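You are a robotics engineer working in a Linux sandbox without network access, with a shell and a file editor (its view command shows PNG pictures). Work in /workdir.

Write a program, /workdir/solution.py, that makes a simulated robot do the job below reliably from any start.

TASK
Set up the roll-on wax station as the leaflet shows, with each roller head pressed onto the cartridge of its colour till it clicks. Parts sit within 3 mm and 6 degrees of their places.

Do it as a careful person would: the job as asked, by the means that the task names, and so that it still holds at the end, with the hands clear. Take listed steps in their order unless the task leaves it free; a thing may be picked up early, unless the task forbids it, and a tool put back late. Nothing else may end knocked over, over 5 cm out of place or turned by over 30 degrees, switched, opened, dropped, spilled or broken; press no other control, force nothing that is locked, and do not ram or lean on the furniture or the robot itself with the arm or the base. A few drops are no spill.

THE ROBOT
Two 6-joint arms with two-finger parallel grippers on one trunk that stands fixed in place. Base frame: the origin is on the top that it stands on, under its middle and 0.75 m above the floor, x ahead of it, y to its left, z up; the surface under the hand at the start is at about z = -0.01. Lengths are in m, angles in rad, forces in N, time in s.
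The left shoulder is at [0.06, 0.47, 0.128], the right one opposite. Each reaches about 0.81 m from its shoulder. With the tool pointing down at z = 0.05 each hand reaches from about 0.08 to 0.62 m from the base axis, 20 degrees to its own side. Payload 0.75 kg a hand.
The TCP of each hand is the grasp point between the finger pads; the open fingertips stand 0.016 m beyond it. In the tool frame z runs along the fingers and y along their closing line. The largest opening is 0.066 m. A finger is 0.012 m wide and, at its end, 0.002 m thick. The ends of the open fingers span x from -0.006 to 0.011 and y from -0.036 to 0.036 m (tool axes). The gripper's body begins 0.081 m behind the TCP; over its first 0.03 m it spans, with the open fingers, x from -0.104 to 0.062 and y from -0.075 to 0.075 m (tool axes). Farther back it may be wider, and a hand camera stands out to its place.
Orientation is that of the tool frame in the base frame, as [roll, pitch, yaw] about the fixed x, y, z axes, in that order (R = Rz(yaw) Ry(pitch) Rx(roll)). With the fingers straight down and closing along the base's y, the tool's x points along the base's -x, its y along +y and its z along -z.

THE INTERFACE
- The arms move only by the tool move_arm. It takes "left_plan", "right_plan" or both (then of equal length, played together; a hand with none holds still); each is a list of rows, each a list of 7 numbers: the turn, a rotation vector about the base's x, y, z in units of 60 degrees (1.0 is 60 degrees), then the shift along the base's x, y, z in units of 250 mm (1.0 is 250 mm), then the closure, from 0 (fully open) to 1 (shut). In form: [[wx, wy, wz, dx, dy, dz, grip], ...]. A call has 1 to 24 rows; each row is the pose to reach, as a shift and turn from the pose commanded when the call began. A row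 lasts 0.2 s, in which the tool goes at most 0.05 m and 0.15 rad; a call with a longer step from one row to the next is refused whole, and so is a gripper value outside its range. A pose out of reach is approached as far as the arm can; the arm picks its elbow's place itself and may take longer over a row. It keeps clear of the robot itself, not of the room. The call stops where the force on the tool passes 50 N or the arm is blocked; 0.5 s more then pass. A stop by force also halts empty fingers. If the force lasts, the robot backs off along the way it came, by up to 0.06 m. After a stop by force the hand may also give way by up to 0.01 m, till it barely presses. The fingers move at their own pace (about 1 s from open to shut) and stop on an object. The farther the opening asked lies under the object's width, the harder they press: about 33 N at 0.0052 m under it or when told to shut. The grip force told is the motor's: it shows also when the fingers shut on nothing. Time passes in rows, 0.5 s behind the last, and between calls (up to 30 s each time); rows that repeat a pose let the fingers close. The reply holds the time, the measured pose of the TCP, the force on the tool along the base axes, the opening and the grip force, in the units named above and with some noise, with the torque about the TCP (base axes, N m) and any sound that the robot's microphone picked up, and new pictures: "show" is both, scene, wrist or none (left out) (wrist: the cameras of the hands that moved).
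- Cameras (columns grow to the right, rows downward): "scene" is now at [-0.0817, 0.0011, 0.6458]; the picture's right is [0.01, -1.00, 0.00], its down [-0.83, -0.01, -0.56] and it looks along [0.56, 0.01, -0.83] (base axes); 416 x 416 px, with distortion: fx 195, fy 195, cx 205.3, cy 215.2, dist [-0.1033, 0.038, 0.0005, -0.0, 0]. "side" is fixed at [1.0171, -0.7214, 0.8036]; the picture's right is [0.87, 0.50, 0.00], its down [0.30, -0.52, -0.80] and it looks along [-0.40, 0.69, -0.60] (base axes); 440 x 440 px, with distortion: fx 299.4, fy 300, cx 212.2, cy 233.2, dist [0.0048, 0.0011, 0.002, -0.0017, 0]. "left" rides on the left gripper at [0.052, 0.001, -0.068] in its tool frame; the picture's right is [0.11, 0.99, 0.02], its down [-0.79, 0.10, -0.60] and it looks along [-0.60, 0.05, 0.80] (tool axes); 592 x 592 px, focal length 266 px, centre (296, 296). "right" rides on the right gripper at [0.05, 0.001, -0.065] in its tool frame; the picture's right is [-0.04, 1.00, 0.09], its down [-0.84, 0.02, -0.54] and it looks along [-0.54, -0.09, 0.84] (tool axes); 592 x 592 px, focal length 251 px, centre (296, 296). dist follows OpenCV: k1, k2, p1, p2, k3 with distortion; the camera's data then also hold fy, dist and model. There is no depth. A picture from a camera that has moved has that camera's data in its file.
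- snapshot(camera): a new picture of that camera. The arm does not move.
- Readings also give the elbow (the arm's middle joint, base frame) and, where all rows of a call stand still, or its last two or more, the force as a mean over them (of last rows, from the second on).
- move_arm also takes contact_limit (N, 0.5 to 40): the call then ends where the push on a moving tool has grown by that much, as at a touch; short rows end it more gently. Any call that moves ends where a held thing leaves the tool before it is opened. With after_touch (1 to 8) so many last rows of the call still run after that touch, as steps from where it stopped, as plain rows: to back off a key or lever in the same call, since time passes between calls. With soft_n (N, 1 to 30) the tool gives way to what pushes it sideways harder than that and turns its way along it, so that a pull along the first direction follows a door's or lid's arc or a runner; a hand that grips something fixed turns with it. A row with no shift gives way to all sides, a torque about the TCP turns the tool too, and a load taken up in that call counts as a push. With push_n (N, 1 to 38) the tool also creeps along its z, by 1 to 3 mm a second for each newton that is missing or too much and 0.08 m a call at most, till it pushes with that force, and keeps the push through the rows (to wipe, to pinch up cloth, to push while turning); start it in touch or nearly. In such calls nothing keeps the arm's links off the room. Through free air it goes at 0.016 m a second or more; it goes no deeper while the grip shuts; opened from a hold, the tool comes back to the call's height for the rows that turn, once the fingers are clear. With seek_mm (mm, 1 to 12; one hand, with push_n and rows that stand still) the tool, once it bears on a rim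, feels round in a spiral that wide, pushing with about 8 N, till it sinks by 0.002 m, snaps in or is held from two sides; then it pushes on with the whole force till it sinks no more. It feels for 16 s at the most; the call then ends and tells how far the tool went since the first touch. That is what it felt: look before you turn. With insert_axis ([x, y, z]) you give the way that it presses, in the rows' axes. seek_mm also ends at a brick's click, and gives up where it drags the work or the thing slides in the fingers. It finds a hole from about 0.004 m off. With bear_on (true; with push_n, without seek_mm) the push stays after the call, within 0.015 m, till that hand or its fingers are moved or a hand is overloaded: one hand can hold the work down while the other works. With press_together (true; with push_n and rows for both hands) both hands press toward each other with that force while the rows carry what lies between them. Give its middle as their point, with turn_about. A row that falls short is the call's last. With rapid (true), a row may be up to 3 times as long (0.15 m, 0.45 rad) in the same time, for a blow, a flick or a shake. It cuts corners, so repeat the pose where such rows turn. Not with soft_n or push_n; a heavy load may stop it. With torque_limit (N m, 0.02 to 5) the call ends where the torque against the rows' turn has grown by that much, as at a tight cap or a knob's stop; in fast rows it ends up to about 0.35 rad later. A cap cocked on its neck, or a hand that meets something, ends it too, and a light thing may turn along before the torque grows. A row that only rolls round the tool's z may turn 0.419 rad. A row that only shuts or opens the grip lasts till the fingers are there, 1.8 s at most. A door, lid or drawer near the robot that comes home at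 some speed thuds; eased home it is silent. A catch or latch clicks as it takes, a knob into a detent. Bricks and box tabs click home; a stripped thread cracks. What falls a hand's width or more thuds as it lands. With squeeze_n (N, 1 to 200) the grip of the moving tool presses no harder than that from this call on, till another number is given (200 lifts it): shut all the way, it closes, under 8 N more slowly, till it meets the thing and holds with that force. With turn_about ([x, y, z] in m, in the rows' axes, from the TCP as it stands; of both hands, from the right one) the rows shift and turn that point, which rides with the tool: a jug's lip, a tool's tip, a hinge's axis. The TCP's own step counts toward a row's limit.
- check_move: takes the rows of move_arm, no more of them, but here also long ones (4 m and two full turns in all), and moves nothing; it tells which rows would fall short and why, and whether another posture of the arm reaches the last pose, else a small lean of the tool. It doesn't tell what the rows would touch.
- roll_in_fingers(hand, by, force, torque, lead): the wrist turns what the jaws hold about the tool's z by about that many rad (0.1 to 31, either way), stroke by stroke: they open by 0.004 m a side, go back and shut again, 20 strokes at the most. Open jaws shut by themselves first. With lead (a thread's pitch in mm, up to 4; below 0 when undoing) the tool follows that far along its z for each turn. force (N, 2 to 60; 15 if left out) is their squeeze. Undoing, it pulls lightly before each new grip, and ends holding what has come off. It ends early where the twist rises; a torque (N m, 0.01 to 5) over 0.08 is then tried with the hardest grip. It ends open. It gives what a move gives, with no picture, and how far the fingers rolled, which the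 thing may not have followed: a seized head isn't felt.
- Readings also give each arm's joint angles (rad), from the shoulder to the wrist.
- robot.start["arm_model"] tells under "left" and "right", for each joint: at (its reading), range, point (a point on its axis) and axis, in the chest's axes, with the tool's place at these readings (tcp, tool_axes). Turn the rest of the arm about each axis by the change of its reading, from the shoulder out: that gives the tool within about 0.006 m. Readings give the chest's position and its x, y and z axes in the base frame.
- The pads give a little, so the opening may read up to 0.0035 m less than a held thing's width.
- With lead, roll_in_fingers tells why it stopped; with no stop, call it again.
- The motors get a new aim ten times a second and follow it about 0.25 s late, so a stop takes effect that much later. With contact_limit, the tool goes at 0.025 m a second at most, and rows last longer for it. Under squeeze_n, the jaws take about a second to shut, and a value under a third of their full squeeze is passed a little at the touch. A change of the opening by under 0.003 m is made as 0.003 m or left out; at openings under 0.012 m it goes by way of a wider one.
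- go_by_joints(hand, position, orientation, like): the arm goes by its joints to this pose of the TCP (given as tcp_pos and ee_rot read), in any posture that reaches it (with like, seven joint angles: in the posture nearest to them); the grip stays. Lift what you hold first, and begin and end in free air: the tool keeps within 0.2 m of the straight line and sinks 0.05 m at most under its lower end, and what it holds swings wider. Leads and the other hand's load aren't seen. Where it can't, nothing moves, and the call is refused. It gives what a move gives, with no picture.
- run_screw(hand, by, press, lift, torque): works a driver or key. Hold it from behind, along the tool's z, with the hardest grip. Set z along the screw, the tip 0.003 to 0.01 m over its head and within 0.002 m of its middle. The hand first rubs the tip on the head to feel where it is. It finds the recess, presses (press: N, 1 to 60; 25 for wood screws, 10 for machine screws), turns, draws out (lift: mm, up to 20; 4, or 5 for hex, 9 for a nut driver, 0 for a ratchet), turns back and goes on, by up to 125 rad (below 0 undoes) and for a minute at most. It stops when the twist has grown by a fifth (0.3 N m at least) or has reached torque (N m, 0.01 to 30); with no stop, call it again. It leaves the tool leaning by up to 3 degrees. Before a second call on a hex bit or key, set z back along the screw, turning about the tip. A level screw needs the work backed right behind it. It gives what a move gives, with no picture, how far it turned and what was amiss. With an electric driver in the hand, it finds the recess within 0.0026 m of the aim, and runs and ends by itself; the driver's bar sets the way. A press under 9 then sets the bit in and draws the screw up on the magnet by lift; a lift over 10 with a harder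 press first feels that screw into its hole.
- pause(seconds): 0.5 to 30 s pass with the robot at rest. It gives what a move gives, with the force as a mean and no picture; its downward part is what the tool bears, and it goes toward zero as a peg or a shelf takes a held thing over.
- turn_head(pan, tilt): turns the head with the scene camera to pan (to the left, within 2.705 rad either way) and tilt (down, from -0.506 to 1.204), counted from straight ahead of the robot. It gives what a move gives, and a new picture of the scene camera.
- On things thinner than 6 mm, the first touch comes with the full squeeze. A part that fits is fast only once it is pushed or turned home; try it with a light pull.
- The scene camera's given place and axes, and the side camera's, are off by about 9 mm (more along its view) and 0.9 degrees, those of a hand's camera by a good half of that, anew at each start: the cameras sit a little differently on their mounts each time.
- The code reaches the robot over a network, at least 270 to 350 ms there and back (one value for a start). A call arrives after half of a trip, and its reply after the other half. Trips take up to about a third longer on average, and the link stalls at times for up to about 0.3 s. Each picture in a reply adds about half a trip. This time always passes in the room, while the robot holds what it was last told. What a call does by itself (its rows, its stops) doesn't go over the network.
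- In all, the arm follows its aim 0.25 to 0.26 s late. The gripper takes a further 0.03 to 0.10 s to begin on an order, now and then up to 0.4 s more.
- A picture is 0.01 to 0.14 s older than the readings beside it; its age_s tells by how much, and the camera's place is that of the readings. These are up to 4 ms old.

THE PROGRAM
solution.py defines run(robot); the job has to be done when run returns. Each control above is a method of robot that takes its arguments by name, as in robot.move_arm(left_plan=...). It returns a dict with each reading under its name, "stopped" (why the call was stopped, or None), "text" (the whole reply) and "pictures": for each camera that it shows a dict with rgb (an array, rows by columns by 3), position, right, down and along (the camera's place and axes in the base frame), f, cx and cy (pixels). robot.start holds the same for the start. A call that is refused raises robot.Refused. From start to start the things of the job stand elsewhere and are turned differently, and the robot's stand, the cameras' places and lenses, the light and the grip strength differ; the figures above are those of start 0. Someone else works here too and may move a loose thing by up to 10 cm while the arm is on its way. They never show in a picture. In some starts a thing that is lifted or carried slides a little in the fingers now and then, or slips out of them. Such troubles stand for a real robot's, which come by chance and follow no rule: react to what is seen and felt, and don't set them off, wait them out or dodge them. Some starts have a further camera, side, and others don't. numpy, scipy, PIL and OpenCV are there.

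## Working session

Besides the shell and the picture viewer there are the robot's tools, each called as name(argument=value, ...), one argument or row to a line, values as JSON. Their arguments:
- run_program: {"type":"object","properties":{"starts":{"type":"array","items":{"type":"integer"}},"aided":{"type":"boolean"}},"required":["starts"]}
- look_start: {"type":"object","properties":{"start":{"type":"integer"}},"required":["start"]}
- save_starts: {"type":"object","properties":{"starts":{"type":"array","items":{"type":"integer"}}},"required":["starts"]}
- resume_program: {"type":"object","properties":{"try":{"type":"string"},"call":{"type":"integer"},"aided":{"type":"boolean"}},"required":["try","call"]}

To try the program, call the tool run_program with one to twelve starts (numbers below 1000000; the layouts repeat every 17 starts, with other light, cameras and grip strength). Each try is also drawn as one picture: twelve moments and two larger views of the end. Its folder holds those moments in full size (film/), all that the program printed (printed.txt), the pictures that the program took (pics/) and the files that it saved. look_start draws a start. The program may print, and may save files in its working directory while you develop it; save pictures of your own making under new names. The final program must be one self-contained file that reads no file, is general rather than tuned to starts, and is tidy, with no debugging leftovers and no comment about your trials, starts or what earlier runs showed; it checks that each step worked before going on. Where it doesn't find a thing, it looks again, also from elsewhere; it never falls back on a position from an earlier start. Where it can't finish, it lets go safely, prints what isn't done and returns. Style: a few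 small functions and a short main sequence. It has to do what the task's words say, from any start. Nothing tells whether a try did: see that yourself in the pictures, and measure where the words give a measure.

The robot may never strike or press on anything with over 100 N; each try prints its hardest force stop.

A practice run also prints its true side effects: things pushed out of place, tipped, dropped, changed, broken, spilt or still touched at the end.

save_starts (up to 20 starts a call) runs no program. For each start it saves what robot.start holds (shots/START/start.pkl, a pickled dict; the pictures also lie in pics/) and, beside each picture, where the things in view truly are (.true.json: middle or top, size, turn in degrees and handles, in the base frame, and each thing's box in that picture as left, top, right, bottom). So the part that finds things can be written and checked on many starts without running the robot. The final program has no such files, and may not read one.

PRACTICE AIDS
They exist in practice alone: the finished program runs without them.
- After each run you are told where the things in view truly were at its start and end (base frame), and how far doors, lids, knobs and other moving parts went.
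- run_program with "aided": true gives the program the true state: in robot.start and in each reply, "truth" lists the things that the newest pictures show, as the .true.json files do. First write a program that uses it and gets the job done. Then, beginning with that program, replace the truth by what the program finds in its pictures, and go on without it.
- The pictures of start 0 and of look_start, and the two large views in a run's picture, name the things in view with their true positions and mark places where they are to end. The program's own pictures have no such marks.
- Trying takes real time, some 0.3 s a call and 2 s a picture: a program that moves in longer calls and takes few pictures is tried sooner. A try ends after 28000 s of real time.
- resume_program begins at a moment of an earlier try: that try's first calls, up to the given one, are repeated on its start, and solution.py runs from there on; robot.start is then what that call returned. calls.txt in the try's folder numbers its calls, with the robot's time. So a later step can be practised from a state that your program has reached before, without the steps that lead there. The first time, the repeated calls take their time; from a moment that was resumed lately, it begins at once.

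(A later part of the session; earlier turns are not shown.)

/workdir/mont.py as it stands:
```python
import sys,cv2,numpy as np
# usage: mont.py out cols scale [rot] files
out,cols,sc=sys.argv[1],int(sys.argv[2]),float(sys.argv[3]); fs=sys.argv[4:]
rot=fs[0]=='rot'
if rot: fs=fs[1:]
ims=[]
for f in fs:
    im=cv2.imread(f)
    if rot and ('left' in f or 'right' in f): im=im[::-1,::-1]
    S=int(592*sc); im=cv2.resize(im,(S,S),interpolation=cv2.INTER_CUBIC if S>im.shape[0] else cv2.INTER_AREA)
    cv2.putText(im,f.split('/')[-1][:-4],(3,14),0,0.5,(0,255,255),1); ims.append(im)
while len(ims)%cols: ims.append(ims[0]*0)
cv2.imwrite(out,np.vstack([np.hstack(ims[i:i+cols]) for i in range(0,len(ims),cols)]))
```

run_program(
  starts=[36,39,40,41,42,43,45,46],
)

```text
start 36: the program ran to its end; ended at 771 s after 341 calls; force stops 0; side effects: wax strips is still touched; picture: runs/021_start36/film.png
truly, at the start (base frame, m): wax strip carton middle [0.259, 0.255, 0.05], turned 94.0 degrees; roll-on warmer middle [0.319, 0.373, 0.042], turned -162.0 degrees; honey wax cartridge middle [0.396, -0.481, 0.047], turned -168.0 degrees; roller cover middle [0.288, 0.159, 0.03], turned 94.0 degrees; roll-on warmer middle [0.417, 0.381, 0.042], turned -33.0 degrees; rose wax cartridge middle [0.437, -0.18, 0.055], turned -29.0 degrees; roller cover middle [0.224, 0.155, 0.03], turned -86.0 degrees; roll-on warmer middle [0.439, 0.102, 0.05], turned -91.0 degrees; aloe wax cartridge middle [0.523, -0.366, 0.047], turned 110.0 degrees; roller cover middle [0.136, 0.0, 0.022], turned -19.0 degrees; wide roller head middle [0.313, -0.325, 0.019], turned 86.0 degrees; medium roller head middle [0.237, -0.495, 0.007], turned 158.0 degrees; narrow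 roller head middle [0.299, -0.239, 0.019], turned 87.0 degrees; wax warmer dock middle [0.335, -0.06, 0.022], turned -86.0 degrees; wax kit board middle [0.335, -0.06, 0.006], turned -86.0 degrees; wax station leaflet middle [0.605, -0.09, 0.129], turned -88.0 degrees
truly, at the end (base frame, m): wax strip carton middle [0.366, -0.067, 0.081], turned -86.0 degrees; roll-on warmer middle [0.319, 0.373, 0.042], turned -162.0 degrees; honey wax cartridge middle [0.396, -0.481, 0.047], turned -168.0 degrees; roller cover middle [0.288, 0.159, 0.03], turned 94.0 degrees; roll-on warmer middle [0.417, 0.381, 0.042], turned -33.0 degrees; rose wax cartridge middle [0.437, -0.18, 0.055], turned -29.0 degrees; roller cover middle [0.224, 0.155, 0.03], turned -86.0 degrees; roll-on warmer middle [0.439, 0.102, 0.05], turned -91.0 degrees; aloe wax cartridge middle [0.523, -0.366, 0.047], turned 110.0 degrees; roller cover middle [0.136, 0.0, 0.022], turned -19.0 degrees; wide roller head middle [0.313, -0.325, 0.019], turned 86.0 degrees; medium roller head middle [0.237, -0.495, 0.007], turned 158.0 degrees; narrow roller head middle [0.299, -0.239, 0.019], turned 87.0 degrees; wax warmer dock middle [0.335, -0.06, 0.022], turned -86.0 degrees; wax kit board middle [0.335, -0.06, 0.006], turned -86.0 degrees; wax station leaflet middle [0.605, -0.09, 0.129], turned -88.0 degrees
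The carton: it tipped in the fingers when it was pushed.
The carton: it is no longer where it was seen.
The carton: it tipped in the fingers when it was pushed.
The carton: it is no longer where it was seen.
The carton: it tipped in the fingers when it was pushed.
The carton: it is no longer where it was seen.
The table: the right arm stopped: out of reach.
The carton: it tipped in the fingers when it was pushed.
dev abort

start 39: the program ran to its end; ended at 1032 s after 542 calls; force stops 0; side effects: wax strips broken; picture: runs/021_start39/film.png
truly, at the start (base frame, m): wax strip carton middle [0.29, 0.247, 0.046], turned -92.0 degrees; roll-on warmer middle [0.327, 0.356, 0.038], turned -144.0 degrees; honey wax cartridge middle [0.446, -0.168, 0.05], turned -165.0 degrees; roller cover middle [0.316, 0.105, 0.025], turned -122.0 degrees; roll-on warmer middle [0.479, 0.191, 0.046], turned -63.0 degrees; rose wax cartridge middle [0.314, -0.425, 0.05], turned -168.0 degrees; roller cover middle [0.243, 0.148, 0.025], turned -92.0 degrees; roll-on warmer middle [0.441, -0.019, 0.046], turned 144.0 degrees; aloe wax cartridge middle [0.532, -0.465, 0.002], turned -88.0 degrees; roller cover middle [0.12, -0.115, 0.017], turned 25.0 degrees; wide roller head middle [0.287, -0.354, 0.014], turned 89.0 degrees; medium roller head middle [0.207, -0.52, 0.001], turned 86.0 degrees; narrow roller head middle [0.294, -0.272, 0.014], turned 73.0 degrees; wax warmer dock middle [0.334, -0.084, 0.017], turned -92.0 degrees; wax kit board middle [0.334, -0.084, 0.001], turned -92.0 degrees; wax station leaflet middle [0.605, -0.108, 0.123], turned -92.0 degrees
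truly, at the end (base frame, m): wax strip carton middle [0.156, 0.175, 0.038], turned 92.0 degrees; roll-on warmer middle [0.327, 0.356, 0.038], turned -144.0 degrees; honey wax cartridge middle [0.446, -0.168, 0.05], turned -165.0 degrees; roller cover middle [0.316, 0.105, 0.025], turned -122.0 degrees; roll-on warmer middle [0.479, 0.192, 0.046], turned -63.0 degrees; rose wax cartridge middle [0.314, -0.424, 0.05], turned -168.0 degrees; roller cover middle [0.243, 0.149, 0.025], turned -92.0 degrees; roll-on warmer middle [0.441, -0.018, 0.046], turned 144.0 degrees; aloe wax cartridge middle [0.532, -0.465, 0.002], turned -88.0 degrees; roller cover middle [0.12, -0.115, 0.017], turned 25.0 degrees; wide roller head middle [0.287, -0.354, 0.014], turned 89.0 degrees; medium roller head middle [0.207, -0.52, 0.001], turned 86.0 degrees; narrow roller head middle [0.294, -0.271, 0.014], turned 73.0 degrees; client card middle [0.791, 0.719, 0.152], turned -93.0 degrees; reception desk second cupboard right door middle [0.589, 0.775, -0.264], turned to 9.6 degrees (shut 0.0, open 95.0)
truly, parts that move: reception desk second cupboard right door turns from 0 (shut) to 95 (open) degrees: 10.3 at the start, 9.6 to 10.3 on the way, 9.6 at the end
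The carton: it does not go into its seat.
The carton: it is no longer where it was seen.
The carton: it does not go into its seat.
The carton: it is not in sight.
The carton: it is no longer where it was seen.
The table: the left arm stopped: stopped in row 15 (left hand): the arm was blocked (hand on something outside); the commanded pose is now the measured one.
The table: the left arm stopped: stopped in row 20 (left hand): the arm was blocked (hand on something outside); the commanded pose is now the measured one.
The table: the left arm stopped: stopped in row 17 (left hand): the arm was blocked (hand on something outside); the commanded pose is now the measured one.
dev abort

start 40: the program ran to its end; ended at 1401 s after 759 calls; force stops 0; side effects: none; picture: runs/021_start40/film.png
truly, at the start (base frame, m): wax strip carton middle [0.293, 0.255, 0.051], turned 89.0 degrees; roll-on warmer middle [0.382, 0.309, 0.051], turned 129.0 degrees; honey wax cartridge middle [0.34, -0.355, 0.056], turned -84.0 degrees; roller cover middle [0.32, 0.152, 0.03], turned 81.0 degrees; roll-on warmer middle [0.399, 0.252, 0.051], turned -150.0 degrees; rose wax cartridge middle [0.443, -0.073, 0.056], turned 100.0 degrees; roller cover middle [0.25, 0.158, 0.03], turned -91.0 degrees; roll-on warmer middle [0.382, 0.135, 0.051], turned -1.0 degrees; aloe wax cartridge middle [0.451, -0.322, 0.056], turned 88.0 degrees; roller cover middle [0.136, -0.101, 0.023], turned 140.0 degrees; wide roller head middle [0.264, -0.492, 0.007], turned -8.0 degrees; medium roller head middle [0.297, -0.379, 0.02], turned 86.0 degrees; narrow roller head middle [0.311, -0.239, 0.02], turned 89.0 degrees; wax warmer dock middle [0.345, -0.067, 0.023],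 turned -91.0 degrees; wax kit board middle [0.345, -0.067, 0.007], turned -91.0 degrees; wax station leaflet middle [0.61, -0.065, 0.129], turned -91.0 degrees
truly, at the end (base frame, m): wax strip carton middle [0.378, -0.067, 0.066], turned 89.0 degrees; roll-on warmer middle [0.33, -0.067, 0.066], turned 89.0 degrees; honey wax cartridge middle [0.33, 0.014, 0.085], turned -91.0 degrees; roller cover middle [0.33, 0.013, 0.139], turned 89.0 degrees; roll-on warmer middle [0.33, 0.013, 0.066], turned 89.0 degrees; rose wax cartridge middle [0.329, -0.068, 0.085], turned 89.0 degrees; roller cover middle [0.328, -0.067, 0.139], turned -91.0 degrees; roll-on warmer middle [0.329, -0.147, 0.066], turned -90.0 degrees; aloe wax cartridge middle [0.329, -0.147, 0.085], turned 90.0 degrees; roller cover middle [0.329, -0.146, 0.139], turned 90.0 degrees; wide roller head middle [0.33, 0.014, 0.145], turned -91.0 degrees; medium roller head middle [0.329, -0.068, 0.145], turned 89.0 degrees; narrow roller head middle [0.329, -0.147, 0.145], turned 90.0 degrees
The yellow head: the right arm stopped: out of reach.
Freeing the right hand: the right arm stopped: out of reach.
Freeing the right hand: the right arm stopped: out of reach.
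Freeing the right hand: the right arm stopped: out of reach.
Freeing the right hand: the right arm stopped: out of reach.
The yellow head: it has not come home in its place.
The wax station is set up.

start 41: the program ran to its end; ended at 1204 s after 495 calls; force stops 0; side effects: wax strips broken; picture: runs/021_start41/film.png
truly, at the start (base frame, m): wax strip carton middle [0.324, 0.302, 0.05], turned 88.0 degrees; roll-on warmer middle [0.528, 0.253, 0.05], turned 101.0 degrees; honey wax cartridge middle [0.492, -0.431, 0.055], turned 95.0 degrees; roller cover middle [0.361, 0.189, 0.029], turned -91.0 degrees; roll-on warmer middle [0.446, 0.278, 0.05], turned 57.0 degrees; rose wax cartridge middle [0.485, -0.229, 0.055], turned -127.0 degrees; roller cover middle [0.262, 0.355, 0.029], turned -14.0 degrees; roll-on warmer middle [0.514, 0.05, 0.05], turned 87.0 degrees; aloe wax cartridge middle [0.492, -0.356, 0.055], turned -145.0 degrees; roller cover middle [0.147, 0.062, 0.021], turned -171.0 degrees; wide roller head middle [0.317, -0.306, 0.017], turned 88.0 degrees; medium roller head middle [0.322, -0.231, 0.017], turned -87.0 degrees; narrow roller head middle [0.323, -0.381, 0.017], turned -108.0 degrees; wax warmer dock middle [0.374, -0.038, 0.021], turned -92.0 degrees; wax kit board middle [0.374, -0.038, 0.004], turned -92.0 degrees; wax station leaflet middle [0.643, -0.046, 0.126], turned -92.0 degrees
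truly, at the end (base frame, m): wax strip carton middle [0.153, 0.19, 0.042], turned 44.0 degrees; roll-on warmer middle [0.528, 0.253, 0.05], turned 101.0 degrees; honey wax cartridge middle [0.492, -0.431, 0.055], turned 95.0 degrees; roller cover middle [0.361, 0.189, 0.029], turned -91.0 degrees; roll-on warmer middle [0.446, 0.278, 0.05], turned 57.0 degrees; rose wax cartridge middle [0.485, -0.229, 0.055], turned -127.0 degrees; roller cover middle [0.262, 0.355, 0.029], turned -14.0 degrees; roll-on warmer middle [0.514, 0.05, 0.05], turned 87.0 degrees; aloe wax cartridge middle [0.492, -0.356, 0.055], turned -145.0 degrees; roller cover middle [0.147, 0.062, 0.021], turned -171.0 degrees; wide roller head middle [0.317, -0.306, 0.017], turned 88.0 degrees; medium roller head middle [0.322, -0.231, 0.017], turned -87.0 degrees; narrow roller head middle [0.323, -0.381, 0.017], turned -108.0 degrees; wax warmer dock middle [0.374, -0.038, 0.021], turned -92.0 degrees; wax kit board middle [0.374, -0.038, 0.004], turned -92.0 degrees
The carton: it tipped in the fingers when it was pushed.
The carton: it is not in sight.
The carton: it is not in sight.
The carton: it is not in sight.
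The carton: it is not in sight.
The carton: it is not in sight.
The carton: it is not in sight.
The carton: it is not in sight.
dev abort

start 42: the program did not end by itself; ended at 122 s after 60 calls; force stops 0; side effects: none; picture: runs/021_start42/film.png
truly, at the start (base frame, m): wax strip carton middle [0.25, 0.296, 0.053], turned 96.0 degrees; roll-on warmer middle [0.417, 0.407, 0.05], turned -110.0 degrees; honey wax cartridge middle [0.482, -0.161, 0.058], turned -130.0 degrees; roller cover middle [0.286, 0.21, 0.032], turned 93.0 degrees; roll-on warmer middle [0.54, 0.272, 0.015], turned -117.0 degrees; rose wax cartridge middle [0.4, -0.375, 0.058], turned -105.0 degrees; roller cover middle [0.217, 0.19, 0.032], turned -84.0 degrees; roll-on warmer middle [0.45, -0.016, 0.053], turned -109.0 degrees; aloe wax cartridge middle [0.52, -0.404, 0.058], turned 31.0 degrees; roller cover middle [0.215, -0.094, 0.032], turned 96.0 degrees; wide roller head middle [0.334, -0.454, 0.01], turned -178.0 degrees; medium roller head middle [0.326, -0.221, 0.021], turned 106.0 degrees; narrow roller head middle [0.33, -0.4, 0.021], turned 91.0 degrees; wax warmer dock middle [0.341, -0.032, 0.024], turned -84.0 degrees; wax kit board middle [0.341, -0.032, 0.007], turned -84.0 degrees; wax station leaflet middle [0.609, -0.006, 0.129], turned -84.0 degrees
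truly, at the end (base frame, m): wax strip carton middle [0.25, 0.296, 0.053], turned 96.0 degrees; roll-on warmer middle [0.417, 0.407, 0.05], turned -110.0 degrees; honey wax cartridge middle [0.482, -0.161, 0.058], turned -130.0 degrees; roller cover middle [0.286, 0.21, 0.032], turned 93.0 degrees; roll-on warmer middle [0.54, 0.272, 0.015], turned -117.0 degrees; rose wax cartridge middle [0.4, -0.375, 0.058], turned -105.0 degrees; roller cover middle [0.217, 0.19, 0.032], turned -84.0 degrees; roll-on warmer middle [0.45, -0.016, 0.053], turned -109.0 degrees; aloe wax cartridge middle [0.52, -0.404, 0.058], turned 31.0 degrees; roller cover middle [0.215, -0.094, 0.032], turned 96.0 degrees; wide roller head middle [0.334, -0.454, 0.01], turned -178.0 degrees; medium roller head middle [0.326, -0.221, 0.021], turned 106.0 degrees; narrow roller head middle [0.33, -0.4, 0.021], turned 91.0 degrees

start 43: the program ran to its end; ended at 2410 s after 1136 calls; force stops 0; side effects: none; picture: runs/021_start43/film.png
truly, at the start (base frame, m): wax strip carton middle [0.334, 0.295, 0.05], turned 87.0 degrees; roll-on warmer middle [0.525, 0.317, 0.05], turned -89.0 degrees; honey wax cartridge middle [0.474, -0.124, 0.055], turned -98.0 degrees; roller cover middle [0.348, 0.189, 0.03], turned -4.0 degrees; roll-on warmer middle [0.42, 0.289, 0.05], turned 169.0 degrees; rose wax cartridge middle [0.376, -0.269, 0.055], turned 168.0 degrees; roller cover middle [0.288, 0.201, 0.03], turned -93.0 degrees; roll-on warmer middle [0.505, 0.093, 0.05], turned 38.0 degrees; aloe wax cartridge middle [0.492, -0.32, 0.055], turned 38.0 degrees; roller cover middle [0.214, -0.047, 0.022], turned 85.0 degrees; wide roller head middle [0.214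, -0.454, 0.007], turned 102.0 degrees; medium roller head middle [0.319, -0.199, 0.019], turned 87.0 degrees; narrow roller head middle [0.33, -0.338, 0.019], turned 94.0 degrees; wax warmer dock middle [0.374, -0.026, 0.022], turned -93.0 degrees; wax kit board middle [0.374, -0.026, 0.007], turned -93.0 degrees; wax station leaflet middle [0.646, -0.031, 0.129], turned -92.0 degrees
truly, at the end (base frame, m): wax strip carton middle [0.406, -0.027, 0.065], turned 87.0 degrees; roll-on warmer middle [0.355, -0.103, 0.065], turned -93.0 degrees; honey wax cartridge middle [0.362, 0.056, 0.084], turned -93.0 degrees; roller cover middle [0.347, 0.189, 0.03], turned -4.0 degrees; roll-on warmer middle [0.359, -0.024, 0.065], turned 87.0 degrees; rose wax cartridge middle [0.359, -0.024, 0.084], turned -93.0 degrees; roller cover middle [0.288, 0.201, 0.03], turned -93.0 degrees; roll-on warmer middle [0.362, 0.055, 0.065], turned -93.0 degrees; aloe wax cartridge middle [0.356, -0.103, 0.084], turned 87.0 degrees; roller cover middle [0.356, -0.103, 0.137], turned 87.0 degrees; wide roller head middle [0.362, 0.056, 0.143], turned 87.0 degrees; medium roller head middle [0.359, -0.024, 0.143], turned -92.0 degrees; narrow roller head middle [0.356, -0.103, 0.143], turned 87.0 degrees; wax warmer dock middle [0.373, -0.025, 0.022], turned -93.0 degrees; wax kit board middle [0.374, -0.025, 0.007], turned -93.0 degrees; wax station leaflet middle [0.646, -0.031, 0.129], turned -92.0 degrees
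The carton: it tipped in the fingers when it was pushed.
The carton: it tipped in the fingers when it was pushed.
The carton: it tipped in the fingers when it was pushed.
The carton: the left arm stopped: stopped in row 6 (left hand): the held thing left the tool; the commanded pose is now the measured one.
The carton: it is not in sight.
The carton: it is not in sight.
The yellow head: it has not come home in its place.
dev abort

start 45: the program ran to its end; ended at 1710 s after 799 calls; force stops 0; side effects: none; picture: runs/021_start45/film.png
truly, at the start (base frame, m): wax strip carton middle [0.33, 0.296, 0.045], turned 84.0 degrees; roll-on warmer middle [0.504, 0.228, 0.045], turned -176.0 degrees; honey wax cartridge middle [0.451, -0.329, 0.05], turned -74.0 degrees; roller cover middle [0.351, 0.185, 0.024], turned -96.0 degrees; roll-on warmer middle [0.61, 0.314, 0.008], turned -95.0 degrees; rose wax cartridge middle [0.522, -0.139, 0.037], turned 84.0 degrees; roller cover middle [0.278, 0.201, 0.024], turned -96.0 degrees; roll-on warmer middle [0.469, -0.032, 0.045], turned -110.0 degrees; aloe wax cartridge middle [0.388, -0.478, 0.042], turned 82.0 degrees; roller cover middle [0.137, -0.071, 0.017], turned -168.0 degrees; wide roller head middle [0.297, -0.202, 0.014], turned -102.0 degrees; medium roller head middle [0.213, -0.458, 0.001], turned -139.0 degrees; narrow roller head middle [0.288, -0.301, 0.014], turned -92.0 degrees; wax warmer dock middle [0.355, -0.035, 0.017], turned -96.0 degrees; wax kit board middle [0.355, -0.035, 0.001], turned -96.0 degrees; wax station leaflet middle [0.623, -0.062, 0.123], turned -96.0 degrees
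truly, at the end (base frame, m): wax strip carton middle [0.388, -0.038, 0.06], turned 84.0 degrees; roll-on warmer middle [0.339, -0.034, 0.06], turned 84.0 degrees; honey wax cartridge middle [0.347, 0.047, 0.08], turned -95.0 degrees; roller cover middle [0.338, -0.035, 0.134], turned -96.0 degrees; roll-on warmer middle [0.347, 0.047, 0.06], turned 84.0 degrees; rose wax cartridge middle [0.339, -0.034, 0.08], turned -96.0 degrees; roller cover middle [0.347, 0.047, 0.134], turned -95.0 degrees; roll-on warmer middle [0.332, -0.115, 0.06], turned -95.0 degrees; aloe wax cartridge middle [0.331, -0.115, 0.08], turned -95.0 degrees; roller cover middle [0.332, -0.114, 0.134], turned -95.0 degrees; wide roller head middle [0.347, 0.047, 0.141], turned -95.0 degrees; medium roller head middle [0.339, -0.034, 0.141], turned 84.0 degrees; narrow roller head middle [0.331, -0.115, 0.141], turned 85.0 degrees
The cover: it tipped in the fingers when it was pushed.
The cover: it is no longer where it was seen.
The wax station is set up.

start 46: the program ran to its end; ended at 1493 s after 1014 calls; force stops 0; side effects: none; picture: runs/021_start46/film.png
truly, at the start (base frame, m): wax strip carton middle [0.3, 0.308, 0.052], turned 90.0 degrees; roll-on warmer middle [0.522, 0.303, 0.05], turned -52.0 degrees; honey wax cartridge middle [0.477, -0.299, 0.057], turned 139.0 degrees; roller cover middle [0.328, 0.151, 0.03], turned 147.0 degrees; roll-on warmer middle [0.497, 0.207, 0.052], turned -147.0 degrees; rose wax cartridge middle [0.36, -0.286, 0.057], turned -93.0 degrees; roller cover middle [0.303, 0.408, 0.027], turned 48.0 degrees; roll-on warmer middle [0.445, 0.14, 0.052], turned 54.0 degrees; aloe wax cartridge middle [0.477,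 -0.231, 0.057], turned -101.0 degrees; roller cover middle [0.151, 0.025, 0.022], turned -44.0 degrees; wide roller head middle [0.308, -0.319, 0.019], turned -91.0 degrees; medium roller head middle [0.279, -0.469, 0.011], turned -106.0 degrees; narrow roller head middle [0.317, -0.229, 0.019], turned -91.0 degrees; wax warmer dock middle [0.357, -0.036, 0.022], turned -90.0 degrees; wax kit board middle [0.357, -0.036, 0.005], turned -90.0 degrees; wax station leaflet middle [0.627, -0.037, 0.127], turned -90.0 degrees
truly, at the end (base frame, m): wax strip carton middle [0.392, -0.036, 0.068], turned 89.0 degrees; roll-on warmer middle [0.339, -0.121, 0.068], turned -90.0 degrees; honey wax cartridge middle [0.34, 0.05, 0.089], turned 90.0 degrees; roller cover middle [0.34, 0.05, 0.146], turned 89.0 degrees; roll-on warmer middle [0.34, 0.05, 0.068], turned 90.0 degrees; rose wax cartridge middle [0.34, -0.036, 0.089], turned -91.0 degrees; roller cover middle [0.34, -0.036, 0.146], turned -90.0 degrees; roll-on warmer middle [0.34, -0.035, 0.068], turned 89.0 degrees; aloe wax cartridge middle [0.339, -0.122, 0.089], turned -91.0 degrees; roller cover middle [0.339, -0.121, 0.146], turned -90.0 degrees; wide roller head middle [0.34, 0.05, 0.152], turned -91.0 degrees; medium roller head middle [0.34, -0.036, 0.152], turned -91.0 degrees; narrow roller head middle [0.339, -0.122, 0.152], turned -90.0 degrees
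The wax station is set up.
```

```bash
cd /workdir; ls runs/021_start42; cat runs/021_start42/printed.txt runs/021_start42/log.txt; tail -3 runs/021_start42/calls.txt; free -m; head -70 runs/021_start36/log.txt | cut -c1-170
```

```text
calls.txt
film
film.png
pics
printed.txt
solution.py
survey.pkl
58 118.2 s move_arm
59 118.5 s snapshot
60 121.4 s move_arm
               total        used        free      shared  buff/cache   available
Mem:            3984         355        3136          13         723        3628
Swap:              0           0           0
123 found [84, 75, 84, 68, 85, 71, 82, 80, 75, 82, 83, 75, 74]
123 dots {'yellow': array([38,  0,  0]), 'pink': array([ 0, 38,  0]), 'green': array([ 0,  0, 19])}
123 ===== carton left direct cost 1.9 width 0.017 tilt [23.8 23.9]
162   fit carton [0.05 0.45 -0 -0 -0 0.19] 0.93 0.93 [47] #0
162   fit carton [0.04 -0.29 -0.02 0.01 0.02 -0.02] 0.93 0.93 [60 47] #1
166 at grip [-0.22 -0.41 -0.18 0.15 -0.09 0.17]
169 gripped 0.0146 0.0167 9.3 [-1.2 -0.75 -2.4 -0.06 -0.04 0.01]
171   fit carton [-5.3 0.1 6.8 -0.7 -1.1 0.54] 0.52 0.76 [30] #2
176   fit carton [0.08 -0.1 0.05 -0.04 -0.02 0.09] 0.80 0.80 [34] #3
176   fit dock [-0.21 0.08 0.09 0.01 0.02 -0.05] 0.93 0.93 [74] #4
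185 TAP carton 0 [0 0] [-1.4 -0.36 -5.1 -0.16 0.43 -0.04] [1.5 -1.5 1.6]
187 push 3 [-2.1 0.25 16.9 -0.06 0.88 0.04] [-0.6 -2.3 7.9] [0 0]
190 push 7 [0.74 1.7 14.9 0.33 0.01 -0.32] [-0.8 -1.1 10.0] [0 0]
191 push 7 [-2.7 1.3 13.6 0.2 0.68 -0.19] [1.9 -5.9 10.2] [0.3 -0.18]
193 push 8 [-3.5 1.8 12.6 0.04 0.67 -0.33] [3.3 -9.7 13.4] [0.61 0.52]
195 push 8 [0.7 1.9 12.9 0.1 0.39 -0.23] [4.6 -7.5 7.7] [1.4 1.9]
197 push 8 [-0.55 2.0 12.5 0.2 0.4 -0.28] [-1.4 0.8 8.8] [2.1 1.3]
198   fit carton [-5.3 0.15 -0.83 0.19 11.3 0.22] 0.62 0.84 [33] #5
198 TROUBLE carton it tipped in the fingers when it was pushed
214   fit carton [0.1 -0.08 0.06 0.07 -0.12 -0.04] 0.69 0.69 [26] #6
217   fit carton [-0.01 0 -0.02 0.06 -0.1 -0] 0.80 0.80 [26] #7
220 put down [0.55 0.25 -1.6 0.27 -0.04 0.19] [-1.1 0 2.9]
229 ===== carton left direct cost 1.8 width 0.017 tilt [23.8 23.9]
243   fit carton [0.23 0.15 -0.02 -0.01 0.02 0.39] 0.42 0.42 [52] #8
243 TROUBLE carton it is no longer where it was seen
298 SEARCH NEAR carton [0.13 0.2 0.04] (array([0.14, 0.19, 0.04]), array([0.01, -0.01, 1]), 63)
298 ===== carton left direct cost 3.4 width 0.017 tilt [41.6 41.9]
317   fit carton [0.46 -0.5 -0.04 0.02 -0.04 -0.32] 0.61 0.61 [54] #9
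317   fit carton [-0.35 0.44 -0.03 -0.05 0.03 -0.14] 0.52 0.52 [78 54] #10
324 at grip [-0.77 -0.02 -0.16 -0.09 -0.18 0]
327 gripped 0.0133 0.0167 10.1 [-0.56 -0.81 -0.08 0.21 0.09 -0.28]
329   fit carton [-8.5 0.41 10.2 0.22 1.5 0.06] 0.54 0.77 [21] #11
335   fit carton [-0.12 0.07 -0.23 0.07 -0.24 -0.02] 0.85 0.85 [26] #12
335   fit dock [0.22 0.15 0.16 -0.03 0.02 0.17] 0.90 0.90 [68] #13
344 TAP carton 0 [0 0] [-1.9 -0.95 -1.9 -0.12 0.53 0.16] [-0.3 1.2 4.4]
345   fit carton [-0.15 -0.04 -0.34 0.14 0.23 -0.11] 0.84 0.84 [24] #14
345   fit dock [-0.12 0.37 -0.12 0.01 0.02 -0.04] 0.89 0.89 [68] #15
350 TAP carton 1 [-0 0] [-1.3 -2.4 -1.9 0.13 0.58 0.5] [0.4 -1.0 3.4]
351 push 3 [-1.4 0.86 20.3 0.2 0.5 0.06] [-2.3 1.3 5.4] [0 0]
353 push 7 [-1.0 1.5 19.7 0.37 0.34 -0.11] [0.7 -3.6 9.7] [0 0.01]
354 push 8 [-0.49 2.7 19.4 0.51 0.23 -0.12] [-0.1 -3.2 11.3] [0.09 0.07]
356 push 8 [-1.9 3.1 18.6 0.54 0.2 -0.47] [-1.0 0.2 10.0] [0.78 0.18]
358 push 8 [-2.7 3.1 18.4 0.52 0.52 -0.35] [1.7 -5.8 12.3] [1.7 1.0]
359 push 8 [-2.1 3.3 18.2 0.52 0.47 -0.41] [2.3 -5.7 10.0] [2.7 2.1]
361   fit carton [0.66 0.36 0.8 -0.18 5.4 0.42] 0.59 0.78 [27] #16
361 TROUBLE carton it tipped in the fingers when it was pushed
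377   fit carton [-0.01 -0.09 -0.02 0.03 0.02 -0.06] 0.72 0.72 [25] #17
380   fit carton [-0.07 -0.06 -0.04 -0.03 -0.02 0] 0.80 0.80 [25] #18
383 put down [-0.31 0.43 -3.0 0.1 -0.1 -0.06] [-0.3 0 0.3]
392 ===== carton left direct cost 3.4 width 0.017 tilt [42.2 41.9]
410   fit carton [0.37 -0.38 -0.1 0.01 0.02 -0.12] 0.45 0.45 [51] #19
410 TROUBLE carton it is no longer where it was seen
478 SEARCH NEAR carton [0.37 0.22 0.05] (array([0.37, 0.21, 0.05]), array([-0.01, 0.01, 1]), 61)
478 ===== carton left relay [ 0.23 -0.  ] lean 0 cost 4.0 width 0.017 tilt [0.77 0.34]
495   fit carton [1.3 -0.46 -0.07 0 -0 1.6] 0.46 0.53 [33] #20
495   fit carton [0.08 -0.11 -0.3 -0.04 -0.09 -0.16] 0.58 0.58 [77 33] #21
499 at grip [0.4 0.28 0.87 -0.13 -0.27 0.32]
502 gripped 0.0133 0.0167 10.1 [-0.19 1.5 -1.8 0.33 0.12 0.3]
504   fit carton [-3.5 0.49 9.5 0.13 -0.28 -0.03] 0.44 0.70 [37] #22
514   fit carton [0.12 0.03 0.23 0.02 -0.39 -0.05] 0.77 0.77 [39] #23
518   fit carton [0.05 0.02 0.21 -0.04 -0.29 -0.05] 0.81 0.81 [39] #24
521 put down [-0.7 -0.27 -2.1 -0.15 0.08 0.01] [-0.1 -0.4 0.3]
527 ===== carton right direct cost 1.0 width 0.017 tilt [6.0 6.1]
544   fit carton [-0.17 2.7 -0.05 0.01 -0 0.95] 0.42 0.50 [32] #25
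544   fit carton [-2.7 0.56 0 0.02 0.03 0.14] 0.54 0.63 [78 32] #26
549 at grip [-0.59 -0.42 -0.51 0.04 -0.2 -0.25]
552 gripped 0.0133 0.0167 10.1 [-0.68 -0.41 -0.51 0.05 -0.2 -0.25]
554   fit carton [-1.7 -0.3 12.7 0.31 1.6 -0.1] 0.41 0.70 [30] #27
557   fit carton [0.05 -0.03 0.1 0.16 0.09 -0.05] 0.78 0.78 [40] #28
557   fit dock [0.12 -0.32 0.06 -0.01 0.01 -0.03] 0.95 0.95 [54] #29cat: runs/021_start42/log.txt: No such file or directory
```

```bash
cd /workdir && cat dev/mont.py; python3 dev/mont.py v/c36.png 021_start36 1,2,3,5,8,11 500; grep -h -A6 "===== carton" runs/018*/log.txt runs/019*/log.txt runs/021*/log.txt | grep -A1 gripped | cut -c1-120 | head -80; diff src_018/b_shapes.py src/b_shapes.py
```

```text
import sys,cv2,numpy as np
# mont.py out run ids [size] [crop x0,y0,x1,y1]
out,run,ids=sys.argv[1:4];S=int(sys.argv[4]) if len(sys.argv)>4 else 500
c=[int(v) for v in sys.argv[5].split(',')] if len(sys.argv)>5 else None
ims=[]
for i in ids.split(','):
    im=cv2.imread(f'/workdir/runs/{run}/ov/{i}.jpg')
    if c: im=im[c[1]:c[3],c[0]:c[2]]
    im=cv2.resize(im,(S,S*im.shape[0]//im.shape[1]),interpolation=cv2.INTER_AREA);cv2.putText(im,i,(4,18),0,.6,(0,0,255),2);ims.append(im)
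n=min(len(ims),3 if len(ims)!=4 else 2)
while len(ims)%n: ims.append(0*ims[0])
cv2.imwrite(out,np.vstack([np.hstack(ims[i:i+n]) for i in range(0,len(ims),n)]))
167 gripped 0.0169 0.0177 10.0 [0.69 0.87 -0.58 0.16 -0.23 0.22]
169   fit carton [-1.7 -0.09 1.4 -0.44 0.03 0.47] 0.79 0.83 [38] #2
--
170 gripped 0.0167 0.0174 9.8 [-0.7 0.62 -0.01 0.08 -0.05 -0.38]
172   fit carton [-0.65 0.23 0.21 -0.25 0.14 -0.06] 0.89 0.89 [50] #2
--
173 gripped 0.0164 0.0172 9.8 [0.67 -1.3 -0.43 -0.08 -0.14 -0.47]
175   fit carton [-0.02 -0.46 0.04 0.13 0 -0.4] 0.84 0.84 [46] #2
--
171 gripped 0.0164 0.0167 9.8 [-2.0 -0.4 -1.5 -0.08 0.35 -0.1]
173   fit carton [-1.1 -0.29 0.71 -1.4 0.48 0.7] 0.73 0.82 [45] #2
--
180 gripped 0.0159 0.0166 12.2 [-0.56 -0.4 -0.83 -0 0.17 -0.48]
182   fit carton [-0.65 -0.13 0.24 -0.12 -0.23 -0.21] 0.85 0.85 [35] #2
--
165 gripped 0.0177 0.0179 10.1 [-0.82 -0.1 0.13 0.03 0.07 -0.55]
167   fit carton [-0.05 0.11 0.09 -0.2 0.02 -0.12] 0.88 0.88 [53] #2
--
197 gripped 0.0168 0.0174 10.0 [-0.87 -0.86 -0.74 -0.11 0.06 -0.4]
199   fit carton [-0.03 -0.11 0.19 -0.52 -0.01 -0.03] 0.85 0.85 [47] #2
--
168 gripped 0.017 0.0177 11.9 [-0.5 -1.2 -0.56 -0.13 -0.22 -0.12]
170   fit carton [-1.4 -0.11 0.95 -0.22 0.56 0.06] 0.87 0.87 [46] #2
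--
168 gripped 0.0118 0.0174 33.2 [-1.5 0.26 0.44 0.04 0.15 -0.2]
168 TROUBLE carton the fingers missed it and shut to 12 mm
--
168 gripped 0.0152 0.0167 32.7 [-0.23 -0.86 0.18 -0.14 -0.22 -0.25]
171   fit carton [-0.16 -0.34 0.01 -0.46 0.03 -0.21] 0.92 0.92 [46] #2
--
196 gripped 0.0161 0.0174 33.7 [-0.52 -1.0 0.15 -0.01 -0.17 -0.59]
199   fit carton [-0.24 0.1 0.28 -0.03 -0.01 -0.09] 0.84 0.84 [42] #2
--
167 gripped 0.0167 0.0177 21.5 [-1.1 -0.74 -0.61 -0.11 0.12 -0.06]
170   fit carton [-1.6 -0.15 0.82 -0.7 0.23 0.6] 0.84 0.85 [38] #2
--
169 gripped 0.0146 0.0167 9.3 [-1.2 -0.75 -2.4 -0.06 -0.04 0.01]
171   fit carton [-5.3 0.1 6.8 -0.7 -1.1 0.54] 0.52 0.76 [30] #2
--
327 gripped 0.0133 0.0167 10.1 [-0.56 -0.81 -0.08 0.21 0.09 -0.28]
329   fit carton [-8.5 0.41 10.2 0.22 1.5 0.06] 0.54 0.77 [21] #11
--
502 gripped 0.0133 0.0167 10.1 [-0.19 1.5 -1.8 0.33 0.12 0.3]
504   fit carton [-3.5 0.49 9.5 0.13 -0.28 -0.03] 0.44 0.70 [37] #22
--
552 gripped 0.0133 0.0167 10.1 [-0.68 -0.41 -0.51 0.05 -0.2 -0.25]
554   fit carton [-1.7 -0.3 12.7 0.31 1.6 -0.1] 0.41 0.70 [30] #27
--
742 gripped 0.0133 0.0167 10.2 [0.42 0.73 0.4 0.09 0.03 -0.04]
744   fit carton [-3.5 -0.51 13.2 -0.38 0.34 0.17] 0.34 0.76 [41] #37
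--
174 gripped 0.0142 0.0172 8.6 [-0.05 1.3 -1.7 0.17 0.2 0.18]
177 HEARD heard: crack
--
489 gripped 0.0128 0.0172 9.7 [0.38 0.67 -0.98 0.05 0.15 0.22]
491   fit carton [-5.8 0.77 6.8 0.04 -2.1 0.6] 0.36 0.68 [20] #48
--
171 gripped 0.0164 0.0168 10.1 [-0.4 -0.71 -0.72 -0.12 0.06 0.3]
173   fit carton [-0.22 -0.19 0.18 -0.22 -0.1 0.1] 0.93 0.93 [41] #2
--
166 gripped 0.0133 0.0176 10.9 [-0.07 -1.8 -0.29 -0.13 -0.15 -0.19]
168   fit carton [-10.3 -0.48 13.8 0.31 -4.5 0.16] 0.35 0.62 [27] #2
--
170 gripped 0.015 0.0167 9.9 [-0.22 -1.4 -0.18 -0.13 -0.16 -0.42]
173   fit carton [-2.3 -0.18 6.2 -0.22 2.1 -0.08] 0.66 0.79 [31] #2
--
257 gripped 0.0142 0.0167 11.3 [-1.5 -0.23 -1.4 -0.15 0.03 -0.15]
260   fit carton [-4.6 -0.22 4.6 -0.28 -1.3 0.28] 0.35 0.56 [38] #10
--
338 gripped 0.0142 0.0167 9.5 [-0.97 0.9 0.01 0.08 0.05 -0.05]
340   fit carton [-3.1 -0.12 3.1 0.38 -0.66 -0.17] 0.53 0.75 [27] #20
--
424 gripped 0.0141 0.0167 11.1 [0.34 -0.64 0.12 -0.09 0.05 -0.05]
426   fit carton [-5.3 -0.01 4.3 -0.33 -1.4 0.27] 0.42 0.78 [27] #30
--
938 gripped 0.0143 0.0167 9.5 [0.7 0.09 0.02 -0.07 -0.15 0.27]
941   fit carton [-1.2 0.02 4.1 0.14 2.4 -0.12] 0.72 0.79 [19] #68
--
168 gripped 0.0167 0.0171 9.6 [-0.39 -1.1 -0.03 -0.18 -0.07 -0.13]
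170   fit carton [-0.44 0.1 0.4 -0.35 -0.38 0.22] 0.92 0.92 [39] #2
4c4
<     """Edge points and solids of a part about its middle: x is its width, y its depth, z up.
---
>     """Edge points and solids of a part about its middle: x is its width, y its depth, z up."""
6,9c6,8
<     blocks holds (corners, edge radius in mm); marks holds flat blocks: rims, windows, labels.
<     """
< 
<     def __init__(self, blocks, marks=(), scale=1.0):
---
>     def __init__(self, model, scale):
>         blocks, marks = MODELS[model]
>         self.contrast = 2 if model == "cover" else 6        # grey levels at which an edge counts half
54c53,54
< # The kit's drawing in mm. Its true scale is measured on the dock.
---
> # The kit's drawing in mm; its true scale is measured on the dock. Each model lists its solid blocks
> # with their edge radius, then its flat marks: rims, windows, labels.
65,66c65,78
< # The height at which each part's foot rests in its holder, and how far it slides to get there.
< SEATS = {"carton": (15.5, 24.5), "warmer": (15.5, 24.5), "cartridge": (15.5, 84.5), "head": (103, 7), "cover": (100, 48)}
---
> 
> # How each kind of part is fitted, in the leaflet's order. In mm: the height at which its foot rests
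> # in the holder, how far it slides to get there, how far above that it is clear of the station, and
> # how far down on it the fingertips may reach. In N: the hardest squeeze and the hardest push.
> Fitting = namedtuple("Fitting", "holder rest depth hover holds squeeze push")
> FITTINGS = {
>     "carton": Fitting("dock", 15.5, 24.5, 52, (74, 40), 12, 8),
>     "warmer": Fitting("dock", 15.5, 24.5, 52, (82, 40), 200, 12),
>     "cartridge": Fitting("warmer", 15.5, 84.5, 112, (87.5, 42), 200, 45),
>     "head": Fitting("cartridge", 103, 7, 35, (3,), 200, 45),
>     "cover": Fitting("warmer", 100, 32.5, 76, (34, 15), 18, 5),
> }
> # Parts that may need a firm press from above: where the fingertips bear on them, and how far apart.
> PRESSED_AT = {"cartridge": (110, 0), "head": (20.5, 17)}
```

View /workdir/v/c36.png

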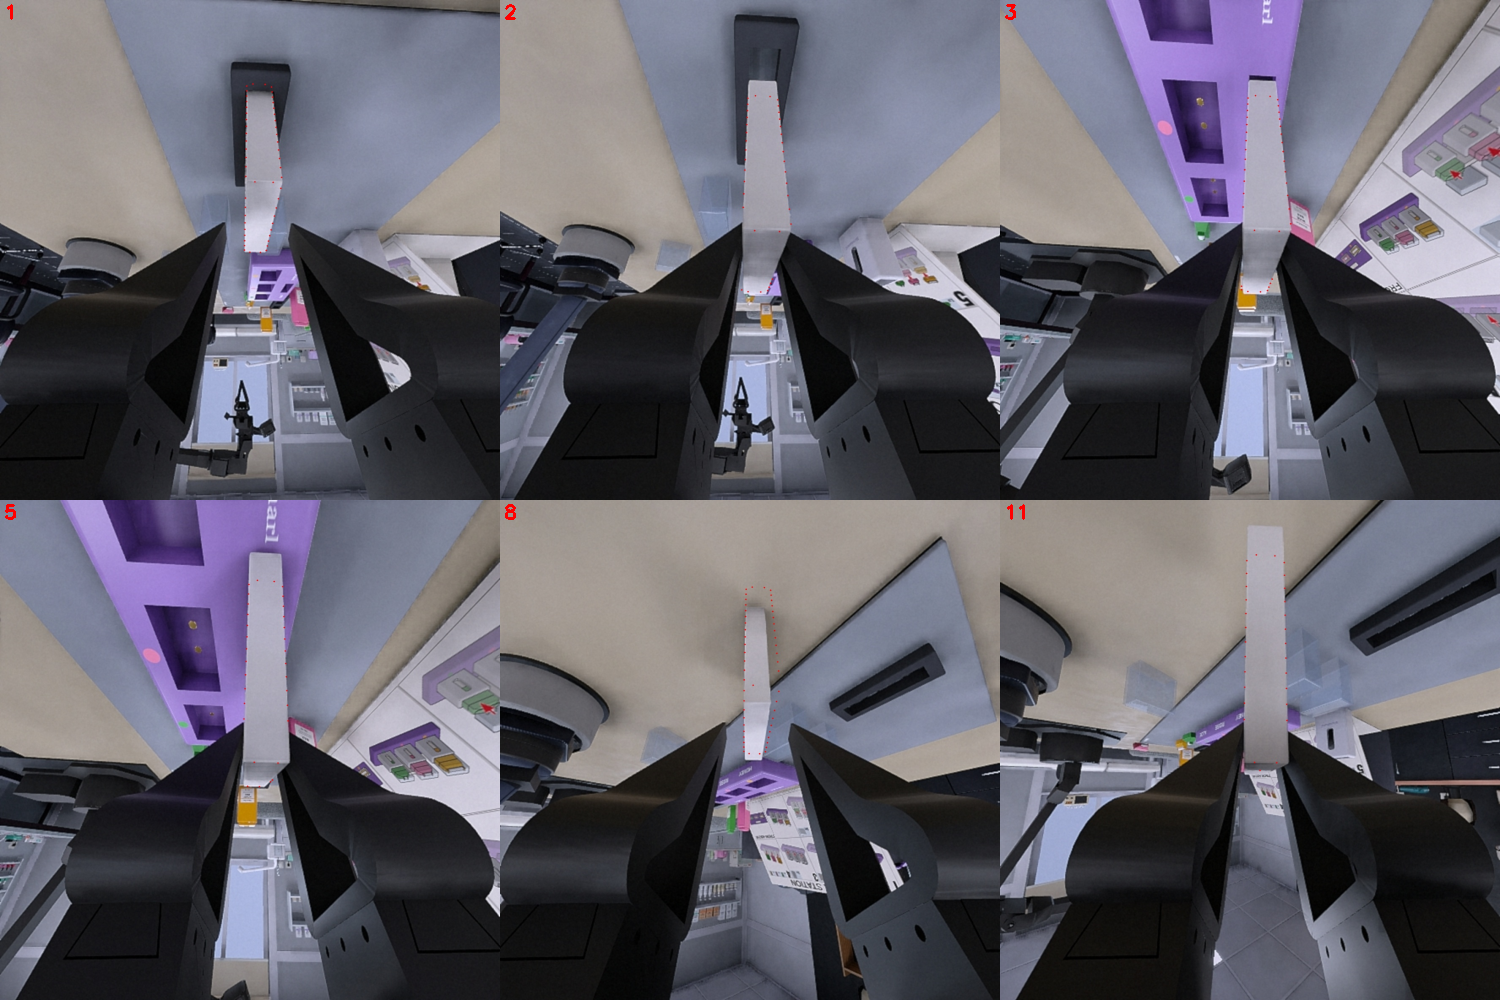

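```bash
cd /workdir && diff src_018/c_arm.py src/c_arm.py; grep -n -A28 "^def grasp" src_018/h_skills.py; grep -n "SQUEEZE" src_018/*.py; for s in 39 41 43 46; do grep -m1 -A8 "===== carton" runs/021_start$s/log.txt | cut -c1-130; done; grep -h -m1 "===== carton" runs/018*/log.txt runs/019*/log.txt runs/021_start4[05]/log.txt; grep -h -A6 "===== carton" runs/01[0-7]*/log.txt | grep gripped | cut -c1-100
```

```text
64c64,65
<         self.opening, self.held, self.in_hand, self.width, self.mounts = FULLY_OPEN, None, None, 0, []
---
>         self.opening, self.held, self.in_hand, self.width = FULLY_OPEN, None, None, 0
>         self.mounts, self.camera = [], None
156c157,158
<             if max(norm(steps[:, :3, 3], axis=1).max() / 0.038, norm(steps[:, :3, :3], axis=(1, 2)).max() / 0.17) < speed:
---
>             shifts, turns = norm(steps[:, :3, 3], axis=1), norm(steps[:, :3, :3], axis=(1, 2))
>             if shifts.max() < 0.038 * speed and turns.max() < 0.17 * speed:
145:def grasp(scene, part, arm, grip, views):
146-    """Close in on a part, making sure on the way that it is still there, and shut the fingers on it."""
147-    arm.opening = min(grip.width + SLACK, FULLY_OPEN)
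148-    travel(scene, arm, arm.joints(part.pose @ grip.tool @ shift(-Z * BACK_OFF)))
149-    nearest = apply(inv(grip.tool), part.shape.corners)[:, 2].min()
150-    arm.line(part.pose @ grip.tool @ shift(Z * max(nearest - 0.02, -BACK_OFF)))
151-    view = View(arm)
152-    if not (confirm(scene, part, [view]) and confirm(scene, part, views + [view])):
153-        part.lose(part.pose)
154-        raise Trouble("it is no longer where it was seen")
155-    tool = part.pose @ grip.tool
156-    arm.line(tool @ shift(Z * max(nearest - 0.02, -BACK_OFF)))
157-    arm.settle(0.5 * MM + (arm.opening - grip.width) / 12, tries=8)
158-    arm.line(tool, 0.2)
159-    arm.settle(1 * MM)
160-    LOG("at grip", difference(tool, arm.tool()) / U)  #DEV
161-    arm.grip(0, GENTLE.get(part.kind, 200))
162-    arm.width = float(arm.read("grip_width"))
163-    LOG("gripped", arm.width, round(grip.width, 4), arm.read("grasp_force"), difference(tool, arm.tool()) / U)  #DEV
164-    if not -4.5 * MM < arm.width - grip.width < 3 * MM or apart(tool, arm.tool())[0] > 7 * MM:
165-        part.lose(part.pose)
166-        raise Trouble(f"the fingers missed it and shut to {arm.width / MM:.0f} mm")
167-    arm.in_hand = moved(np.eye(4), difference(np.eye(4), inv(arm.tool()) @ tool) * [1, 0, 1, 0, 1, 0]) @ inv(grip.tool)
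168-    arm.held, arm.clicked, part.pose = part, False, None
169-
170-
171-def let_go(arm):
172-    """Open the fingers a little and draw them back."""
173-    arm.held.pose, arm.held = arm.load(), None
125 ===== carton left direct cost 2.3 width 0.017 tilt [30.0 30.0]
167   fit carton [-0.29 -0.24 -0.07 -0.01 0 0.2] 0.92 0.92 [48] #0
167   fit carton [-0.01 0.55 -0.34 0.01 -0.03 -0.05] 0.91 0.91 [60 48] #1
171 at grip [-0.16 0.29 0.12 0.05 0.19 0.18]
174 gripped 0.0142 0.0172 8.6 [-0.05 1.3 -1.7 0.17 0.2 0.18]
177 HEARD heard: crack
177   fit carton [-2.3 0.78 12.8 -0.35 -2.2 0.89] 0.25 0.67 [16] #2
190   fit carton [-0.46 0.62 3.9 0.37 1.4 -0.09] 0.72 0.73 [31] #3
190   fit dock [0.48 -0.72 0.29 -0.02 0.03 0.07] 0.88 0.88 [51] #4
121 ===== carton left direct cost 2.2 width 0.018 tilt [30.0 30.0]
159   fit carton [0.22 0.37 0.04 -0.03 0.02 0.06] 0.94 0.94 [52] #0
159   fit carton [0.02 -0.09 -0.03 -0.01 -0 0.08] 0.89 0.89 [64 52] #1
164 at grip [0.78 -0.16 0.59 -0.35 -0.14 -0.08]
166 HEARD heard: crack
166 gripped 0.0133 0.0176 10.9 [-0.07 -1.8 -0.29 -0.13 -0.15 -0.19]
168   fit carton [-10.3 -0.48 13.8 0.31 -4.5 0.16] 0.35 0.62 [27] #2
174   fit carton [-1.2 -0.19 11.3 -0.13 7.1 0.07] 0.70 0.71 [40] #3
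174   fit dock [0.27 0.14 0.16 0 0.02 -0] 0.87 0.87 [66] #4
125 ===== carton left direct cost 2.0 width 0.017 tilt [24.1 24.1]
164   fit carton [0.1 0.18 0.07 -0.01 0.04 0.08] 0.94 0.94 [48] #0
164   fit carton [0.02 0.03 0.11 -0 0.03 0.04] 0.86 0.86 [60 48] #1
168 at grip [0.08 0.15 0.81 -0.18 -0.11 -0.04]
170 gripped 0.015 0.0167 9.9 [-0.22 -1.4 -0.18 -0.13 -0.16 -0.42]
173   fit carton [-2.3 -0.18 6.2 -0.22 2.1 -0.08] 0.66 0.79 [31] #2
180   fit carton [-0.11 -0.01 -0.11 -0.03 0 0.01] 0.82 0.82 [39] #3
180   fit dock [-0.33 0.26 0.22 0.01 0.02 -0.02] 0.91 0.91 [78] #4
190 TAP carton 0 [0 0] [-4.4 -0.69 -5.8 -0.11 0.66 0.12] [4.1 -6.8 6.6]
123 ===== carton left direct cost 1.7 width 0.018 tilt [24.1 24.0]
161   fit carton [-0.1 0.45 0.23 -0.01 -0 0.26] 0.89 0.89 [52] #0
161   fit carton [-0.04 0.18 0.24 -0.01 0.01 -0.04] 0.81 0.81 [64 52] #1
165 at grip [0.7 -0.06 -0.4 -0.1 0.16 -0.07]
168 gripped 0.0174 0.0179 10.1 [-0.39 -0.96 -1.7 -0.1 0.3 0.08]
170   fit carton [-0.47 -0.22 0.34 -0.7 0.01 0.12] 0.87 0.87 [47] #2
176   fit carton [-0.18 0.04 0.04 -0.1 0.13 -0.04] 0.89 0.89 [47] #3
176   fit dock [0.37 -0.03 0.23 -0.02 0.04 0] 0.90 0.90 [76] #4
183 TAP carton 0 [0 0] [0.45 0.7 -7.9 0.26 -0.2 -0.31] [-0.6 1.7 -0.2]
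120 ===== carton left direct cost 2.3 width 0.018 tilt [30.1 29.9]
121 ===== carton left direct cost 1.3 width 0.017 tilt [17.8 18.0]
126 ===== carton left direct cost 1.3 width 0.017 tilt [12.0 11.9]
122 ===== carton left direct cost 2.1 width 0.017 tilt [24.0 24.0]
124 ===== carton left direct cost 1.6 width 0.017 tilt [12.0 12.0]
118 ===== carton left direct cost 1.1 width 0.018 tilt [11.9 11.9]
123 ===== carton left direct cost 1.5 width 0.017 tilt [12.0 12.0]
122 ===== carton left direct cost 2.2 width 0.018 tilt [30.1 30.0]
121 ===== carton left direct cost 1.3 width 0.017 tilt [11.9 12.0]
122 ===== carton left direct cost 2.0 width 0.017 tilt [24.0 24.0]
123 ===== carton left direct cost 1.5 width 0.017 tilt [12.1 12.1]
122 ===== carton left direct cost 2.2 width 0.018 tilt [30.1 30.0]
125 ===== carton left direct cost 2.3 width 0.017 tilt [29.9 29.9]
122 ===== carton left direct cost 1.9 width 0.017 tilt [24.0 23.9]
167 gripped 0.0169 0.0178 9.7 [0.14 1.1 -1.4 0.26 -0.1 0.25]
173 gripped 0.0166 0.0171 10.6 [-0.81 -0.8 -1.0 -0.14 -0.01 0.05]
178 gripped 0.0175 0.0179 10.7 [0.6 -0.42 -0.42 -0.05 0.28 -0.11]
172 gripped 0.016 0.0167 9.3 [0.34 0.06 1.2 -0.18 -0.33 -0.31]
```

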